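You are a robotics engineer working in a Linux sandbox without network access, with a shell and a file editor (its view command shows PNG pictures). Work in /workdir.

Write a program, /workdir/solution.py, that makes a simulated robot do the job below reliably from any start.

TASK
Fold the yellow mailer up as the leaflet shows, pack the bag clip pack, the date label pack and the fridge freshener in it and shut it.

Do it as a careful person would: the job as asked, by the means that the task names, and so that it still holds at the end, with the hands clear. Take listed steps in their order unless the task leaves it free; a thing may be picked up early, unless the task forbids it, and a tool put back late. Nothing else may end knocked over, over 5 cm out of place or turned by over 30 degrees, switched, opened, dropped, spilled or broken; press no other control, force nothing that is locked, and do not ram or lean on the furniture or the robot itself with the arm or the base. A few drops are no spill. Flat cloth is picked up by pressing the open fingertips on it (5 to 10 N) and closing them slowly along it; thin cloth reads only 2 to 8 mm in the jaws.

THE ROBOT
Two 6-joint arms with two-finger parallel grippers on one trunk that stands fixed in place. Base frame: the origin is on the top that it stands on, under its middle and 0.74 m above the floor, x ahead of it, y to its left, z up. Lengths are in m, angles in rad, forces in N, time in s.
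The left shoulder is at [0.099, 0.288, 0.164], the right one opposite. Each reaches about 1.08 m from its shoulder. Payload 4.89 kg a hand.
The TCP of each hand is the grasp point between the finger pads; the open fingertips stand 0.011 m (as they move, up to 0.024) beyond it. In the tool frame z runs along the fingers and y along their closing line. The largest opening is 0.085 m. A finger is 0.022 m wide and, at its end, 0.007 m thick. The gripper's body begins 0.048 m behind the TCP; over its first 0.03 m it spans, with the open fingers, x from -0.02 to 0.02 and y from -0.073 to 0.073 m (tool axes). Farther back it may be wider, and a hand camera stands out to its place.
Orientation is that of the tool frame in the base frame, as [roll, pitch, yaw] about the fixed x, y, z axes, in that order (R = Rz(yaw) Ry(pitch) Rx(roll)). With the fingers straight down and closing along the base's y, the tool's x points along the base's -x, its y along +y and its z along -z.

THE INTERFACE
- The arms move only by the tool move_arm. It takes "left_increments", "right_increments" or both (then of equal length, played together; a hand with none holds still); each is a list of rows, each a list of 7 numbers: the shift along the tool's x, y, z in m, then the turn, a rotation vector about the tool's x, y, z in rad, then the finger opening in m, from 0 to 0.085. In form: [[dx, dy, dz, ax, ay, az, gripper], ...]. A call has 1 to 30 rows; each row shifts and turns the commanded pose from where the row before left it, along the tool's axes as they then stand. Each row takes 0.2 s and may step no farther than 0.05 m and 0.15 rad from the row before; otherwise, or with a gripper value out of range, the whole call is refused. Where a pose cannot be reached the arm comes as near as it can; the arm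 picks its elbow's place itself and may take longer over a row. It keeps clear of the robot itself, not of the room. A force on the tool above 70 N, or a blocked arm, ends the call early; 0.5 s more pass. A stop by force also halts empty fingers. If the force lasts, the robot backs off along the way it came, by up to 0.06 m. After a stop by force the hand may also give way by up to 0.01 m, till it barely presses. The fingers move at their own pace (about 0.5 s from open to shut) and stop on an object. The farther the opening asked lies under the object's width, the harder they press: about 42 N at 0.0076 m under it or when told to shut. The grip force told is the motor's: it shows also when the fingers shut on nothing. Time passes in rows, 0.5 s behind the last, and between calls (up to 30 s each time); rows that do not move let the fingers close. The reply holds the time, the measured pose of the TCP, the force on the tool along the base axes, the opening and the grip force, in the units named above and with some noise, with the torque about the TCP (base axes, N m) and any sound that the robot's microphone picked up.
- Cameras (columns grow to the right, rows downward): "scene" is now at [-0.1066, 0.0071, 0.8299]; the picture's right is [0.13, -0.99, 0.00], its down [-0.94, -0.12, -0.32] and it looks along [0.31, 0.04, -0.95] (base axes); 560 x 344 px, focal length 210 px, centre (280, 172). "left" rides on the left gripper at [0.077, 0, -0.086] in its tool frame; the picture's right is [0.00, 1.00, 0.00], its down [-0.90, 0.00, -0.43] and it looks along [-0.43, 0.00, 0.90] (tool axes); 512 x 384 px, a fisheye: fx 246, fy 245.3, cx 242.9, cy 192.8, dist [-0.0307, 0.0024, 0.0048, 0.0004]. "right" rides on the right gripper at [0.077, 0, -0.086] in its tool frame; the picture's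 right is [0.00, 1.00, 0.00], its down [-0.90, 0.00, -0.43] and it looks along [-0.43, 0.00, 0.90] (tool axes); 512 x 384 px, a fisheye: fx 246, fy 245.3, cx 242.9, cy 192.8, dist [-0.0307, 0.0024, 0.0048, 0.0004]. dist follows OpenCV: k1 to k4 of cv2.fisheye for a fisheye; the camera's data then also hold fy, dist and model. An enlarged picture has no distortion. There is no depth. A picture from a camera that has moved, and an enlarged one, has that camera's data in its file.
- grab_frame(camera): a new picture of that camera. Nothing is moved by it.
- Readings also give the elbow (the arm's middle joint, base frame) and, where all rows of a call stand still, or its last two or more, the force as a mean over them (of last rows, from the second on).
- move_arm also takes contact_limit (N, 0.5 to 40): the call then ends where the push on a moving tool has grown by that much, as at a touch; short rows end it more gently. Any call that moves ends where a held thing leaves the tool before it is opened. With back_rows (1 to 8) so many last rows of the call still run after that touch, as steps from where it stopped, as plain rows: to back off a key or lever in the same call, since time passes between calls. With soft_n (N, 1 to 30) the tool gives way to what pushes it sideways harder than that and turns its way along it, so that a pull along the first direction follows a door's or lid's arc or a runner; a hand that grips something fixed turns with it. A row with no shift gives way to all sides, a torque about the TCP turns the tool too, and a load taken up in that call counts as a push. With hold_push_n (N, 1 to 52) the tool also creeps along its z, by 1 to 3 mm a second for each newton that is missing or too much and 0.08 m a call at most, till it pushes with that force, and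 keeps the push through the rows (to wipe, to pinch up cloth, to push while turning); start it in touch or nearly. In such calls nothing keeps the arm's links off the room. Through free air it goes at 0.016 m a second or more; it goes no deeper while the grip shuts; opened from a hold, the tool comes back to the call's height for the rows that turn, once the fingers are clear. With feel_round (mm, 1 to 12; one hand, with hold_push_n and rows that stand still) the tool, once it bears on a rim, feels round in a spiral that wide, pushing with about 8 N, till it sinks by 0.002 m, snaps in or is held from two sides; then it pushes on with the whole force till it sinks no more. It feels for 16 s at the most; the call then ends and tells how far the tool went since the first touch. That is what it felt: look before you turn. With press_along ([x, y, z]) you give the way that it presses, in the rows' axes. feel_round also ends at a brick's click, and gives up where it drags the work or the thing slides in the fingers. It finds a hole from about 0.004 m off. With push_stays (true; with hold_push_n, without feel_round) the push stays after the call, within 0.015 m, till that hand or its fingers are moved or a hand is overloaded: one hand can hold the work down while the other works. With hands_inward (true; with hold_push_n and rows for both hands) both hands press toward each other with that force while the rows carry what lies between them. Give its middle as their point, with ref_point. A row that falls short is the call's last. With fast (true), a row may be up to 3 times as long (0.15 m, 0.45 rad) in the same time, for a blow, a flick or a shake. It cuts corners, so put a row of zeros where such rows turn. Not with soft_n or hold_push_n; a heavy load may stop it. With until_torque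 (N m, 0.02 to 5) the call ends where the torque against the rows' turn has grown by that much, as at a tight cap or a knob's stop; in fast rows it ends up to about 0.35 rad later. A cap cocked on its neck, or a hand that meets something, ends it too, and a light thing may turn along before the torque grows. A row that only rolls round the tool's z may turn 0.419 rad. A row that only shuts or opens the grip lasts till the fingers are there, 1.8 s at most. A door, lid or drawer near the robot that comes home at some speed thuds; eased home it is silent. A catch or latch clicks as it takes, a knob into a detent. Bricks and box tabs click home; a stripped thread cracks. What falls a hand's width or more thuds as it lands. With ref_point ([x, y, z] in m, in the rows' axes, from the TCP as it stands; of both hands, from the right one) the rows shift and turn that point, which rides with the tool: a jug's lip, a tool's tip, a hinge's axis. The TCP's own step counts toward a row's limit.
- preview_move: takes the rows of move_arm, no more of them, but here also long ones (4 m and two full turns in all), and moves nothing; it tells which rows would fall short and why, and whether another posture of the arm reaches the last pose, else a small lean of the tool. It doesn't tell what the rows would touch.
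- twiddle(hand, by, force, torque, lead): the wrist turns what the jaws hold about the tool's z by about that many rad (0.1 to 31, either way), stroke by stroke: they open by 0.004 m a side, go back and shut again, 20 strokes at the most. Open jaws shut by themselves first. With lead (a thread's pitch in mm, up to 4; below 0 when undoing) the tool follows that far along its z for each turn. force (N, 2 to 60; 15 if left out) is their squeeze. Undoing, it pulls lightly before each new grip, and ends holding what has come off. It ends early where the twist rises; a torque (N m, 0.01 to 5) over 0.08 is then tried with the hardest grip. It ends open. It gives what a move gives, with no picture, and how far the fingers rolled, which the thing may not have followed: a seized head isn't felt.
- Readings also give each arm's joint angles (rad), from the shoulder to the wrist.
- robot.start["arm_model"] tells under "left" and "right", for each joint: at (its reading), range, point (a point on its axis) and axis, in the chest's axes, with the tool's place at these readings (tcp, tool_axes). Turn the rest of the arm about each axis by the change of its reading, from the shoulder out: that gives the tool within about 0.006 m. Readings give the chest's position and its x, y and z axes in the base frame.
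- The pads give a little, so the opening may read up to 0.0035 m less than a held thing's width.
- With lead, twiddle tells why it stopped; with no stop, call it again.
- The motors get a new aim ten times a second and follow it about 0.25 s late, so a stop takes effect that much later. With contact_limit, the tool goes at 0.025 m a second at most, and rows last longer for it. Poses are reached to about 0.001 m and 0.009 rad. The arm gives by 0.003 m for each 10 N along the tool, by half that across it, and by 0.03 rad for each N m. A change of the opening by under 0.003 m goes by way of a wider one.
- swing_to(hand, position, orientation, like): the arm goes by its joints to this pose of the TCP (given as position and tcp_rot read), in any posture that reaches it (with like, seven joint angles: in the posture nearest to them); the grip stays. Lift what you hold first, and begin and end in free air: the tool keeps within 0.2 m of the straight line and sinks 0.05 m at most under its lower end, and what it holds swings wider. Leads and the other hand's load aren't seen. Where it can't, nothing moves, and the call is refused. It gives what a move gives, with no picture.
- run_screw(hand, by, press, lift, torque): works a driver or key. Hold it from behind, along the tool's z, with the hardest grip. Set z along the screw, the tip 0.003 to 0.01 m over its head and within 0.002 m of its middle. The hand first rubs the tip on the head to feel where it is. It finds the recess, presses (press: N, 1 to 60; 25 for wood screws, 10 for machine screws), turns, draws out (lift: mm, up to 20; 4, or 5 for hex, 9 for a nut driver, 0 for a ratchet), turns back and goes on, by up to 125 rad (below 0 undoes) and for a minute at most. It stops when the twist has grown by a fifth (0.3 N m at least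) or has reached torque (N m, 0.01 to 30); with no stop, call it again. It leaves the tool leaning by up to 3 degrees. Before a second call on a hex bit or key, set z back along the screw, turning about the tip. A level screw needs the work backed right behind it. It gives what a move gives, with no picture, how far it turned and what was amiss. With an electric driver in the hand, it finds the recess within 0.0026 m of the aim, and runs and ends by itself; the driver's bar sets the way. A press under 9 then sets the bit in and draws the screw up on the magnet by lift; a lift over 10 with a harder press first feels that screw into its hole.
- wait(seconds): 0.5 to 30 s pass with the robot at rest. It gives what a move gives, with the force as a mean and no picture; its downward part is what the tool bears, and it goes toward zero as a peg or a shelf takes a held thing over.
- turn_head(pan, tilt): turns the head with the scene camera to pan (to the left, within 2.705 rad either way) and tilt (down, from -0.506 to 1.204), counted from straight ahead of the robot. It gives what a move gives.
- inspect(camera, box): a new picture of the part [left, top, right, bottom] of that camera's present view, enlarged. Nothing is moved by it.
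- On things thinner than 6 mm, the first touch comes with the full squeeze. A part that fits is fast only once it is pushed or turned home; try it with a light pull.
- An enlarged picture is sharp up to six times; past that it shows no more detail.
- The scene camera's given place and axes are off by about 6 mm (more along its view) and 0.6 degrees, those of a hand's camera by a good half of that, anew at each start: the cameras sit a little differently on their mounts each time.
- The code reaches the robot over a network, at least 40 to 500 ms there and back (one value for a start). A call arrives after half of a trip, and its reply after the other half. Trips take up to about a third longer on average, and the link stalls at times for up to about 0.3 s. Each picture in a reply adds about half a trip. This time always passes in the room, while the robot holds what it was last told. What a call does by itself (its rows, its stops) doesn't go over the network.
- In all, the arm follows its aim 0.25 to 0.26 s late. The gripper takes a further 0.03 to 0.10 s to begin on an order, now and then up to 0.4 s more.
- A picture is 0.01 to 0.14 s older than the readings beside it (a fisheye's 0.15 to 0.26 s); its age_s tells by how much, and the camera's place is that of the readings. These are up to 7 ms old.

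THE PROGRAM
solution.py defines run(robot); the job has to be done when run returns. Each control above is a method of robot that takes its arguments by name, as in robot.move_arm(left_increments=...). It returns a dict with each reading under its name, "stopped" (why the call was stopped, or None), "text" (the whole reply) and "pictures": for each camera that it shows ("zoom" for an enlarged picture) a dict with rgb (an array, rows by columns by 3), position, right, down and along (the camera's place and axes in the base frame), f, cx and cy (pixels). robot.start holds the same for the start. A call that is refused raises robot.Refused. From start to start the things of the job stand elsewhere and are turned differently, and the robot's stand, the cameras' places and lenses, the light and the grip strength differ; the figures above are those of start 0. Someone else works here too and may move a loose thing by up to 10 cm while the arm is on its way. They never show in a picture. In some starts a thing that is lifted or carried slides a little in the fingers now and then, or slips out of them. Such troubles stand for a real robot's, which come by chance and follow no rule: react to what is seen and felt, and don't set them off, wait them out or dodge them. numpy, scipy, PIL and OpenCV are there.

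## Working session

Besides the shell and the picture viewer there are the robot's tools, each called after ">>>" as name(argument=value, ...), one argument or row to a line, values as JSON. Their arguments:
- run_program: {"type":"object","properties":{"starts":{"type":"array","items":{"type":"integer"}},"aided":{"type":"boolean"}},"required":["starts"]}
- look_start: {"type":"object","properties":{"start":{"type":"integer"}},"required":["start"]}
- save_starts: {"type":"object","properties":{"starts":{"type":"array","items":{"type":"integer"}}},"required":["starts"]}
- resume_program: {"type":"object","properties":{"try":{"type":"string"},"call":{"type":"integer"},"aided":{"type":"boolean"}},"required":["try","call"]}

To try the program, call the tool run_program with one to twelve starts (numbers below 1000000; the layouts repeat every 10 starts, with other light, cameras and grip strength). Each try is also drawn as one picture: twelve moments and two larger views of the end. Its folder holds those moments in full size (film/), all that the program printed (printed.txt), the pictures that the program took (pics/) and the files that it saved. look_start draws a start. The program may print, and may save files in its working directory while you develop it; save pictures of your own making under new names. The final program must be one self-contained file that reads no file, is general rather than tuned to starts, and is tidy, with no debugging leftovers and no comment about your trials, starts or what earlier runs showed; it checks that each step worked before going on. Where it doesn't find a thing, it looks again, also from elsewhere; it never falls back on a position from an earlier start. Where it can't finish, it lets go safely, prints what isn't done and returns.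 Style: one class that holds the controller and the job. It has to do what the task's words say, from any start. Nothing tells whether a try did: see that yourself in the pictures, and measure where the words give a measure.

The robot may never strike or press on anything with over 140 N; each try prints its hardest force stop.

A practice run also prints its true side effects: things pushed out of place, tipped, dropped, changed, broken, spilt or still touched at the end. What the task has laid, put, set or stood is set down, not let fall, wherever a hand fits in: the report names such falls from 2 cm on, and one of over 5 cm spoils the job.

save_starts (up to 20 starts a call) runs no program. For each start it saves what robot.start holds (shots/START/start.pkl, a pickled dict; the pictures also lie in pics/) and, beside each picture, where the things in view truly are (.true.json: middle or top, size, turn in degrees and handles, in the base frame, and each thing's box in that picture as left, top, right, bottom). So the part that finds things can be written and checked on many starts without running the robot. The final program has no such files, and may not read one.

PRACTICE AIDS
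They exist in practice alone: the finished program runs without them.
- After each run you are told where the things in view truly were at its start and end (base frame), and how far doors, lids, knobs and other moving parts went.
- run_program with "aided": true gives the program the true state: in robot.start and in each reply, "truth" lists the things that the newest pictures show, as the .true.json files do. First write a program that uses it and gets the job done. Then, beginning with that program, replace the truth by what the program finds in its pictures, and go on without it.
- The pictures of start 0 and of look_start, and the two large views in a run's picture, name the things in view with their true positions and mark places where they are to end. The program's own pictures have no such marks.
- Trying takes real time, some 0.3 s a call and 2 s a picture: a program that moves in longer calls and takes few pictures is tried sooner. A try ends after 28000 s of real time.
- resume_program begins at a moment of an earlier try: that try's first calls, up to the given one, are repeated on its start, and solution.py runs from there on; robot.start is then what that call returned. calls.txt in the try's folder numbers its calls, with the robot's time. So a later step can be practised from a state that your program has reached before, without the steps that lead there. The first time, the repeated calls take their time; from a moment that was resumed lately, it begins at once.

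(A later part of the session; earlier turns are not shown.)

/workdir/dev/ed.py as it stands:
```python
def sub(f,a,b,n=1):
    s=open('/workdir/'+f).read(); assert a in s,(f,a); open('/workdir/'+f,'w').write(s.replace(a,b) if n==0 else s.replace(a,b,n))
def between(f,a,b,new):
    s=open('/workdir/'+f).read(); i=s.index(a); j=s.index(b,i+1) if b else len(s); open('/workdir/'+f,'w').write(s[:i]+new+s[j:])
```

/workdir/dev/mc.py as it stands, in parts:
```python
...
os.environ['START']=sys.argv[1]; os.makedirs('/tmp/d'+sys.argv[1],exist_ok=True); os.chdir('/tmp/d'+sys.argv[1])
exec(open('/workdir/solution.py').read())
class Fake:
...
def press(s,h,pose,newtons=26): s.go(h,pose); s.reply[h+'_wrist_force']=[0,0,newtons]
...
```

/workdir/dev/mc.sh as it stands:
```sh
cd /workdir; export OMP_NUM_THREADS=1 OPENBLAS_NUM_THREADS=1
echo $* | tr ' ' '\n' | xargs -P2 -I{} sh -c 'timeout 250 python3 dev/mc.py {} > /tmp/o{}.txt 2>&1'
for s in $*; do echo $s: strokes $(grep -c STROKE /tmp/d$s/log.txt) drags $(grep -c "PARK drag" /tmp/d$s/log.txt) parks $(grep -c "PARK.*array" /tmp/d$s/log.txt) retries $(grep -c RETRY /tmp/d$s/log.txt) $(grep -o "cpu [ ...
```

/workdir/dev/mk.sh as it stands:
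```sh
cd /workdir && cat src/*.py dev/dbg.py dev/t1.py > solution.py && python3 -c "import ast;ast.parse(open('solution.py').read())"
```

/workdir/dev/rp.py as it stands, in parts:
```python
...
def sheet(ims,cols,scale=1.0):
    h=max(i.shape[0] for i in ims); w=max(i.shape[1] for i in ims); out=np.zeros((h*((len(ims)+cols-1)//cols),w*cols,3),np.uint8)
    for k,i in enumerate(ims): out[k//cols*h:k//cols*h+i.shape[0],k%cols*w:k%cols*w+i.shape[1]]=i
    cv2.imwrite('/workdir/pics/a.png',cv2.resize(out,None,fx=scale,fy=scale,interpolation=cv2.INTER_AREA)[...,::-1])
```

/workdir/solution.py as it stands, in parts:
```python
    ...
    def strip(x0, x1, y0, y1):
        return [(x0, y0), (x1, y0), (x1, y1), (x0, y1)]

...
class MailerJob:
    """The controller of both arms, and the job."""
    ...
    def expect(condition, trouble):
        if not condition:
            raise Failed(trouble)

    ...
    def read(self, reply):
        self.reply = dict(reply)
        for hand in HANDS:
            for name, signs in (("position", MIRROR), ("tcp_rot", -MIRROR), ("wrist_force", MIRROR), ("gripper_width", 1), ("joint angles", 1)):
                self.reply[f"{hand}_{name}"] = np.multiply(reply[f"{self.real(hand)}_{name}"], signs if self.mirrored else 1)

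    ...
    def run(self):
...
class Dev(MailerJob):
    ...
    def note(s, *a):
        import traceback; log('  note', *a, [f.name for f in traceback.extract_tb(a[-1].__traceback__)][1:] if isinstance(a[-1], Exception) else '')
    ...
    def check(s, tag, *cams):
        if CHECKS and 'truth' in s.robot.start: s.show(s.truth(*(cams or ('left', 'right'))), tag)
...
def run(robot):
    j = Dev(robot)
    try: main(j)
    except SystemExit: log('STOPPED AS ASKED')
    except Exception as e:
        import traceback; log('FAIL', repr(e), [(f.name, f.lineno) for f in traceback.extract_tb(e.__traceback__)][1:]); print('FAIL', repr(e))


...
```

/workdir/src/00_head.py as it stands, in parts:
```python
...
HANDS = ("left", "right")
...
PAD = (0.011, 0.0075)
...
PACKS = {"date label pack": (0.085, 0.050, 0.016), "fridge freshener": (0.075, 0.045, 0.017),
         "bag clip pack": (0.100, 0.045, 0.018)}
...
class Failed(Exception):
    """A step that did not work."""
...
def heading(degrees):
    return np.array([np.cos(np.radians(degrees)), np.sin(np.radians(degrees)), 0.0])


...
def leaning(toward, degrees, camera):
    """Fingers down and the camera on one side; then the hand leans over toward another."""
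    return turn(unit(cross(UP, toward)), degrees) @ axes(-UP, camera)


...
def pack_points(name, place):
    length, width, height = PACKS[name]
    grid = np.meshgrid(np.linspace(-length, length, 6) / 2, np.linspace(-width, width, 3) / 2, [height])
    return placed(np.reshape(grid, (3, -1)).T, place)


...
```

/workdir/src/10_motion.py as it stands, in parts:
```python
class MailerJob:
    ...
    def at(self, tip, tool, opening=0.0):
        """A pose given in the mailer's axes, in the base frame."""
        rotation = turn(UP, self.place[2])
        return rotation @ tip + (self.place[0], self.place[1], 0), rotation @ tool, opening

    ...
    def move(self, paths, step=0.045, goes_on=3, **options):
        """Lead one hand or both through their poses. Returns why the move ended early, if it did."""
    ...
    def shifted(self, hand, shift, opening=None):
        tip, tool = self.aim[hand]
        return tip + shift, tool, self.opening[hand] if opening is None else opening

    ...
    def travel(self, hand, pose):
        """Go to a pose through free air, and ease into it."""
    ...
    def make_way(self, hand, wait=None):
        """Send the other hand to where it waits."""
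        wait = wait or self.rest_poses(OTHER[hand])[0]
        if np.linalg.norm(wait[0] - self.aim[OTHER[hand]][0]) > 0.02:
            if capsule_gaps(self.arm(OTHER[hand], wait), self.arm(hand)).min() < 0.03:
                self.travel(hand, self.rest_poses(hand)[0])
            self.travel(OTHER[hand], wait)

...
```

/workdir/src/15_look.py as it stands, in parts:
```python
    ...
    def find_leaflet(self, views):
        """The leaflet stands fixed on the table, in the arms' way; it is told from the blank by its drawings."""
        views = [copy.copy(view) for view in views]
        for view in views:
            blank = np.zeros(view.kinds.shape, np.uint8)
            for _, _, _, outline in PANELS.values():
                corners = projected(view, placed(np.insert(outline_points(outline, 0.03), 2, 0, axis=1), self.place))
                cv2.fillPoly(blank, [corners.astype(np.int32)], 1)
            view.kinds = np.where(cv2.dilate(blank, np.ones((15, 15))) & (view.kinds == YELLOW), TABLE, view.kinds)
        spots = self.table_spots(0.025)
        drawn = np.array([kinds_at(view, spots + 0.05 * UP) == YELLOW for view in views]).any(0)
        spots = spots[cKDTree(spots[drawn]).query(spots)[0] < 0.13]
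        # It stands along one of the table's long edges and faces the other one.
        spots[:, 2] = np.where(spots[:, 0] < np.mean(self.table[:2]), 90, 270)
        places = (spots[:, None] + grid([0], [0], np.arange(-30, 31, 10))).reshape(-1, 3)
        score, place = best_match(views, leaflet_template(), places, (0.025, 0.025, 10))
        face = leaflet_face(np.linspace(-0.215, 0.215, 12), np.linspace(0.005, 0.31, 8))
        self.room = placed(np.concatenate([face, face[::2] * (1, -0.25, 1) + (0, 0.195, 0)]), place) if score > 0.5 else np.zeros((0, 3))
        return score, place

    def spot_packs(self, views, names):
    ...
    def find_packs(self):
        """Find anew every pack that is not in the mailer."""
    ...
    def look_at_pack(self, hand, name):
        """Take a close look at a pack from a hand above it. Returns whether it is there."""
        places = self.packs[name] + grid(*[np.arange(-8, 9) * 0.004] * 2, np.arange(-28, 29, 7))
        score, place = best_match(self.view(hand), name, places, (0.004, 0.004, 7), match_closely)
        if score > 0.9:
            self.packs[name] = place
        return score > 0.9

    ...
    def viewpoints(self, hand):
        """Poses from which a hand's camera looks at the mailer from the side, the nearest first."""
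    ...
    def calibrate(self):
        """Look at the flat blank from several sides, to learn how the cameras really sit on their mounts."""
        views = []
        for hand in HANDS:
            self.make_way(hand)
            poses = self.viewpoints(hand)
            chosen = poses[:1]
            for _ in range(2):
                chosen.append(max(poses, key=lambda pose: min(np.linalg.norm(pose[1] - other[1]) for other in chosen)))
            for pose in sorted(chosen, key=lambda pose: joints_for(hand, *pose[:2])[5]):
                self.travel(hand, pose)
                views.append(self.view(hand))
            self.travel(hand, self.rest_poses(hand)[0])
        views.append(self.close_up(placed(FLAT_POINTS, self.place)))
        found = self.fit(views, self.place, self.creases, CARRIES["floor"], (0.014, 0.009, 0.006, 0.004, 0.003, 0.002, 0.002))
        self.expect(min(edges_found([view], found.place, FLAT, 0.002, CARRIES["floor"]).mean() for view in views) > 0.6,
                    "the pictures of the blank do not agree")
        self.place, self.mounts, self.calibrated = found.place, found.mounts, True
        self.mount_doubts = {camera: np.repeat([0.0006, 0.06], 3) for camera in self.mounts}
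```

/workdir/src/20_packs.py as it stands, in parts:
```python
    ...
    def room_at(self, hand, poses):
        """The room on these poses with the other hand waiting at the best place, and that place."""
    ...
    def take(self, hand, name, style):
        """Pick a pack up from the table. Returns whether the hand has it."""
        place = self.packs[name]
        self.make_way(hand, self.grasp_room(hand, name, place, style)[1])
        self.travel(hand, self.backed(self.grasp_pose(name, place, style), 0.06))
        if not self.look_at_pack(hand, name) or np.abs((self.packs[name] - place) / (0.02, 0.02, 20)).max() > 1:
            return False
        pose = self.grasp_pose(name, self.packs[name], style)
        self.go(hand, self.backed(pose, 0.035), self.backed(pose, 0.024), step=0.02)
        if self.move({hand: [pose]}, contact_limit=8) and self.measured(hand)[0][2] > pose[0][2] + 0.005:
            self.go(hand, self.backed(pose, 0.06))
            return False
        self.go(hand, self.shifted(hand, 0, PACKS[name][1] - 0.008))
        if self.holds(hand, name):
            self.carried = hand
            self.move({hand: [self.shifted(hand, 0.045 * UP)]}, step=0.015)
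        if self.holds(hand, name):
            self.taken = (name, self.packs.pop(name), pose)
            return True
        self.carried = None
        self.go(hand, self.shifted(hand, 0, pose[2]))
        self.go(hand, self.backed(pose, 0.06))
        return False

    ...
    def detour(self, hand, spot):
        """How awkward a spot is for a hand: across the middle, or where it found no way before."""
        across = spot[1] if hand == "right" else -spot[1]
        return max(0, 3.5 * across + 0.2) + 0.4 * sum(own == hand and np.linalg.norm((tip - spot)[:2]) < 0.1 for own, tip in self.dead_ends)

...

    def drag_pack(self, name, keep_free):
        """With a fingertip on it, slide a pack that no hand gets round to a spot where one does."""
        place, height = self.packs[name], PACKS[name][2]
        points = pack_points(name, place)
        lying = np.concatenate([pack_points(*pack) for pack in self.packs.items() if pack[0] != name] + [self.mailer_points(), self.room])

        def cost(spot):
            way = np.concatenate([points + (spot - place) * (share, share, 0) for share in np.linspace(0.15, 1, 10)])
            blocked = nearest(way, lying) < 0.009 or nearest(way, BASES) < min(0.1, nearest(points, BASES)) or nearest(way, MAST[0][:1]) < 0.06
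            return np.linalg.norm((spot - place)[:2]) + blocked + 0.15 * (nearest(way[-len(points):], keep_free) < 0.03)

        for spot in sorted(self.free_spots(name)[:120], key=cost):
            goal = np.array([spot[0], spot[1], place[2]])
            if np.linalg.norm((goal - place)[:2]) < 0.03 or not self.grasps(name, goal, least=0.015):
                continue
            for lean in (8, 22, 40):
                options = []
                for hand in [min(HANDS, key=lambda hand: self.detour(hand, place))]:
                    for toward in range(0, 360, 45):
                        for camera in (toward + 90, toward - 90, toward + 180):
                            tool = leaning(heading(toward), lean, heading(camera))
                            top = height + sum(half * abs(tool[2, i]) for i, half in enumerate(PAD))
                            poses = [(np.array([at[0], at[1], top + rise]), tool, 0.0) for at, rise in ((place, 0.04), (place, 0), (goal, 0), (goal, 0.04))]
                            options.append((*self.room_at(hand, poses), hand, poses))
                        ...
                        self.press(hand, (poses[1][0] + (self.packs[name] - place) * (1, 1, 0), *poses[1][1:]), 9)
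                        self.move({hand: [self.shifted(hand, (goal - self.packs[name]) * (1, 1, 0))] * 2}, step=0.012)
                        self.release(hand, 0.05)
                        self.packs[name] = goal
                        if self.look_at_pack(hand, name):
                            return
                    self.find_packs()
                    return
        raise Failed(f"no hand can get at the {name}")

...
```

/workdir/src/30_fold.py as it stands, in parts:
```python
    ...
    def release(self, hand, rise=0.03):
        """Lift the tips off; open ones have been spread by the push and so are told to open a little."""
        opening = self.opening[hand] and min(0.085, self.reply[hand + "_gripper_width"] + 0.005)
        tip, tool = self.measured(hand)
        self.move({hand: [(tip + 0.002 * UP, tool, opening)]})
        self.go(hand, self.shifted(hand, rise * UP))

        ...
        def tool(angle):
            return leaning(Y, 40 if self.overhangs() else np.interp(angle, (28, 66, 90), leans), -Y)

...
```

```bash
cd /workdir && cat > dev/e1.py <<'E'
from ed import *
between('src/20_packs.py', '            for lean in (8, 22, 40):', '        raise Failed(f"no hand can get at the {name}")', '''            for lean in (8, 22, 40, 58):
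                room, wait, poses = max((self.drag_way(hand, name, goal, leaning(heading(toward), lean, heading(toward + camera)))
                                         for toward in range(0, 360, 45) for camera in (90, -90, 180)), key=lambda way: way[0])
                if room > 0.012:
                    self.make_way(hand, wait)
                    self.travel(hand, poses[0])
                    if self.look_at_pack(hand, name) and np.linalg.norm((self.packs[name] - place)[:2]) < 0.02:
                        self.press(hand, (poses[1][0] + (self.packs[name] - place) * (1, 1, 0), *poses[1][1:]), 9)
                        self.move({hand: [self.shifted(hand, (goal - self.packs[name]) * (1, 1, 0))] * 2}, step=0.012)
                        self.release(hand, 0.05)
                        self.packs[name] = goal
                        if self.look_at_pack(hand, name):
                            return
                    self.find_packs()
                    return
''')
sub('src/20_packs.py', '''    def drag_pack(self, name, keep_free):''', '''    def drag_way(self, hand, name, goal, tool):
        """The room for dragging a pack with the hand turned this way, the other hand's place meanwhile, and the poses."""
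        place, top = self.packs[name], PACKS[name][2] + np.abs(tool[2, :2]) @ PAD
        stops = ((place, 0.04), (place, 0), ((place + goal) / 2, 0), (goal, 0), (goal, 0.04))
        poses = [(np.array([at[0], at[1], top + rise]), tool, 0.0) for at, rise in stops]
        return *self.room_at(hand, poses), poses

    def drag_pack(self, name, keep_free):''')
sub('src/20_packs.py', '''        place, height = self.packs[name], PACKS[name][2]
        points = pack_points(name, place)
''', '''        place = self.packs[name]
        hand, points = min(HANDS, key=lambda hand: self.detour(hand, place)), pack_points(name, place)
''')
E
(cd dev && python3 e1.py) && sh dev/mk.sh && time sh dev/mc.sh 118 109 $(seq 120 135)
```

```text
118: strokes 2 drags 2 parks 0 retries 2 note RETRY no hand can get at the bag clip pack ['pack_in', 'put_aside', 'drag_pack', 'drag_pack'] 0
109: strokes 5 drags 3 parks 1 retries 0 cpu 30.2
120: strokes 4 drags 1 parks 3 retries 0 cpu 17.2
121: strokes 4 drags 1 parks 3 retries 0 cpu 22.5
122: strokes 6 drags 1 parks 4 retries 0 cpu 34.1
123: strokes 4 drags 1 parks 2 retries 0 cpu 18.9
124: strokes 4 drags 1 parks 3 retries 0 cpu 24.4
125: strokes 2 drags 2 parks 1 retries 0 cpu 15.6
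126: strokes 2 drags 0 parks 3 retries 0 cpu 8.2
127: strokes 3 drags 0 parks 4 retries 0 cpu 10.4
128: strokes 2 drags 1 parks 3 retries 0 cpu 18.6
129: strokes 5 drags 3 parks 1 retries 0 cpu 30.4
130: strokes 4 drags 1 parks 3 retries 0 cpu 14.7
131: strokes 4 drags 1 parks 3 retries 0 cpu 24.8
132: strokes 6 drags 1 parks 4 retries 0 cpu 38.0
133: strokes 4 drags 1 parks 3 retries 0 cpu 23.2
134: strokes 4 drags 1 parks 3 retries 0 cpu 21.9
135: strokes 2 drags 2 parks 1 retries 0 cpu 19.9
real	5m19.661s
user	10m23.254s
sys	0m1.117s
```

```bash
cd /workdir && cat > dev/e1.py <<'E'
from ed import *
sub('src/15_look.py', '''np.zeros((0, 3))
        return score, place
''', '''np.zeros((0, 3))
''')
sub('src/15_look.py', '''            poses = self.viewpoints(hand)
            chosen = poses[:1]
''', '''            poses = self.viewpoints(hand)
            self.expect(poses, "a hand's camera cannot get over the blank")
            chosen = poses[:1]
''')
E
(cd dev && python3 e1.py) && sh dev/mk.sh && cp solution.py /tmp/sol_mc.py && sed -i "s#exec(open('/workdir/solution.py').read())#exec(open('/tmp/sol_mc.py').read())#" dev/mc.py && (sh dev/mc.sh $(seq 136 199) > /tmp/mc.txt 2>&1 &) 
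cat > dev/fin.sh <<'E'
cd /workdir && (cat src/*.py | grep -v '^ *self\.check(' | grep -v '^ *self\.note('; printf '\n\ndef run(robot):\n    MailerJob(robot).run()\n') > final.py && python3 -c "import ast;ast.parse(open('final.py').read())"
E
sh dev/fin.sh; python3 - <<'E'
import ast,re,collections
src=open('/workdir/final.py').read(); t=ast.parse(src)
words=collections.Counter(re.findall(r'[A-Za-z_]\w*',src))
for n in ast.walk(t):
    if isinstance(n,(ast.FunctionDef,ast.ClassDef)) and words[n.name]<2 and n.name!='__init__': print('unused def',n.name)
    if isinstance(n,ast.FunctionDef):
        loads={x.id for x in ast.walk(n) if isinstance(x,ast.Name) and isinstance(x.ctx,ast.Load)}
        stores={x.id for x in ast.walk(n) if isinstance(x,ast.Name) and isinstance(x.ctx,ast.Store)}|{a.arg for a in n.args.args}
        u=stores-loads-{'_','self'}
        if u: print(n.name,'unused',u)
for n in t.body:
    if isinstance(n,ast.Assign):
        for x in ast.walk(n):
            if isinstance(x,ast.Name) and isinstance(x.ctx,ast.Store) and words[x.id]<2: print('const',x.id)
    if isinstance(n,(ast.Import,ast.ImportFrom)):
        for a in n.names:
            if words[(a.asname or a.name)]<2: print('import',a.name)
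print(len(src.split('\n')), 'lines; longest', sorted(map(len,src.split('\n')))[-12:])
print([l.strip()[:150] for l in src.split('\n') if '#' in l and '----' not in l])
from scipy.spatial import cKDTree; import numpy as np
print(cKDTree(np.zeros((0,2))).query(np.zeros((2,2)))[0])
E
grep -n "note\|check\|truth\|print(" final.py | cut -c1-150
```

```text
2141 lines; longest [143, 143, 143, 144, 144, 145, 146, 147, 148, 148, 150, 153]
["# Gripper: the shut tips lie TIP beyond the TCP; PAD is half their size along the tool's x and y.", '# Right arm (the left one is its mirror image): shoulder, link lengths and joint ranges.', '# The blank: thickness, and the distances of its creases and edges from the middle of the floor.', '# Card springs back by nearly half, so front and back wall are pushed this far over to stay upright.', '# The packs: length, width and height.', '# What a pixel may show.', '# Places (x, y, turn) of the mailer at which both arms can do the steps, with its lid away from the robot.', '# Card that springs off the fingers stops the arms as a lost load would.', "# A wall may stand right at the table's far edge, unless a hand has been beyond it.", "# It stands along one of the table's long edges and faces the other one.", "# The wall's top only clears the ears while front and back wall stand upright; later the first side sees to that."]
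[inf inf]
2130:            print("The mailer is folded, packed and shut.")
2132:            print(f"Not done: {', '.join(stage[0] for stage in stages)} ({trouble}).")
2136:        print("Not done: taking the hands clear.")
```

```bash
cd /workdir && grep -n "MARK\|RETRY" runs/082_start56/log.txt | cut -c1-120 | tail -9; awk '/MARK 8/,/MARK 9/' runs/082_start56/log.txt | grep -v "travel\|SEEN" | cut -c1-200 | head -50
```

```text
162:#### MARK 4 side_wall (1,) clock 333.4
262:#### MARK 5 bend_lid_back () clock 529.6
275:#### MARK 6 side_wall (-1,) clock 548.5
360:#### MARK 7 pack_in ('date label pack',) clock 707.0
385:#### MARK 8 pack_in ('fridge freshener',) clock 764.6
394:  note RETRY the fridge freshener has slipped out ['pack_in', 'expect']
407:  note RETRY the fridge freshener has slipped out ['pack_in', 'expect']
423:#### MARK 9 pack_in ('bag clip pack',) clock 826.4
448:#### MARK 10 shut () clock 877.1
#### MARK 8 pack_in ('fridge freshener',) clock 764.6
  LOOK 43 look_at_pack clock 774.6 pics 1 cpu 0 share 0.80 fri ?
776.4 take r [167 317  25] e [-0.2  0.7  0.4] F [0 0 0] w66.7  
778.1 take r [167 317   2] e [0.1 0.3 1.5] F [0 1 0] w66.7  
779.7 take r [167 317   3] e [0.1 0.1 0.3] F [0 1 2] w44.8/36N  
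781.2 take r [167 316  47] e [-0.2 -0.6 -0.8] F [1 0 0] w45.2  
  note RETRY the fridge freshener has slipped out ['pack_in', 'expect']
784.8 draw_back r [166 316 129] e [-0.9 -0.2 -0.7] F [0 0 0] w37.3  
  LOOK 44 locate clock 784.8 pics 3 cpu 0 share 0.84
  spot 5 [('fri', array([  0.554,  -0.161, 136.8  ]), np.float64(8.6)), ('bag', array([ 0.003,  0.184, 78.3  ]), np.float64(5.7))]
  LOOK 45 find_packs clock 784.8 pics 6 cpu 1 fri ? bag ?
  LOOK 46 look_at_pack clock 790.3 pics 1 cpu 0 fri ?
792.1 take r [167 313  24] e [-0.5 -1.  -1.1] F [0 0 0] w67.2  
793.7 take r [169 314   1] e [ 1.3  0.2 -0.3] F [0 0 0] w67.2  
795.5 take r [169 314   1] e [ 0.1 -0.   0.3] F [-1  0  0] w45.3/36N  
796.9 take r [168 314  47] e [-0.5  0.1  1.3] F [0 1 0] w45.3/36N  
  note RETRY the fridge freshener has slipped out ['pack_in', 'expect']
  LOOK 47 locate clock 799.9 pics 3 cpu 0 share 0.84
  spot 5 [('fri', array([  0.541,  -0.101, 146.25 ]), np.float64(8.9)), ('bag', array([ 0.003,  0.184, 76.95 ]), np.float64(5.7))]
  LOOK 48 find_packs clock 799.9 pics 6 cpu 1 fri ? bag ?
  LOOK 49 look_at_pack clock 805.9 pics 1 cpu 0 fri ?
807.7 take r [108 300  23] e [ 0.7 -1.3 -1.5] F [ 0 -1 -1] w67.1  
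809.4 take r [107 301   1] e [-0.1 -0.4  0.5] F [0 1 0] w67.1  
811.0 take r [107 300   2] e [-0.  -0.1  0.2] F [-1  0  0] w45.0/36N  
812.5 take r [107 302  47] e [0.2 1.1 0.2] F [-1  0 -1] w45.0/36N  
820.9 set_down r [ 1  5 42] e [ 0.3 -1.1 -0.2] F [-1  0  0] w45.0/36N  
823.4 set_down r [ 0  6 21] e [-0.8 -0.5  8.8] F [0 1 1] w45.0/36N  9 (right hand): the force on the tool changed
824.8 set_down r [ 0  6 21] e [ 0.   0.  -0.1] F [0 1 0] w56.9  
826.4 set_down r [  0   7 111] e [ 0.2  1.6 -0.5] F [0 0 0] w56.9  
#### MARK 9 pack_in ('bag clip pack',) clock 826.4
```

```bash
cd /workdir && cat > dev/ends.py <<'E'
"""last scene close-ups: before the lid is folded, and at the end"""
import sys,glob,json,cv2,numpy as np
run=sys.argv[1]; cols=[]
for d in sorted(glob.glob('/workdir/runs/%s_start*'%run)):
    f=sorted(glob.glob(d+'/film/*.png'))[-1]; im=cv2.imread(f); h,w=im.shape[:2]
    z=sorted(glob.glob(d+'/pics/*zoom*.png'))
    row=[]
    for p in [z[i] for i in map(int,sys.argv[2:])]:
        a=cv2.imread(p); s=min(250/a.shape[1],200/a.shape[0]); a=cv2.resize(a,None,fx=s,fy=s,interpolation=cv2.INTER_AREA); b=np.zeros((200,250,3),np.uint8); b[:a.shape[0],:a.shape[1]]=a; row.append(b)
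    c=np.concatenate(row,0); cv2.putText(c,d.split('start')[-1],(4,20),0,.7,(255,0,255),2); cols.append(c)
while len(cols)%5: cols.append(cols[0]*0)
cv2.imwrite('/workdir/pics/a.png',np.concatenate([np.concatenate(cols[i:i+5],1) for i in range(0,len(cols),5)],0))
E
ls runs/082_start51/pics | tail -8; python3 dev/ends.py 082 -6 -1; cat /tmp/mc.txt
```

```text
610_left.json
610_left.png
621_zoom.json
621_zoom.png
622_right.json
622_right.png
623_left.json
623_left.png
```

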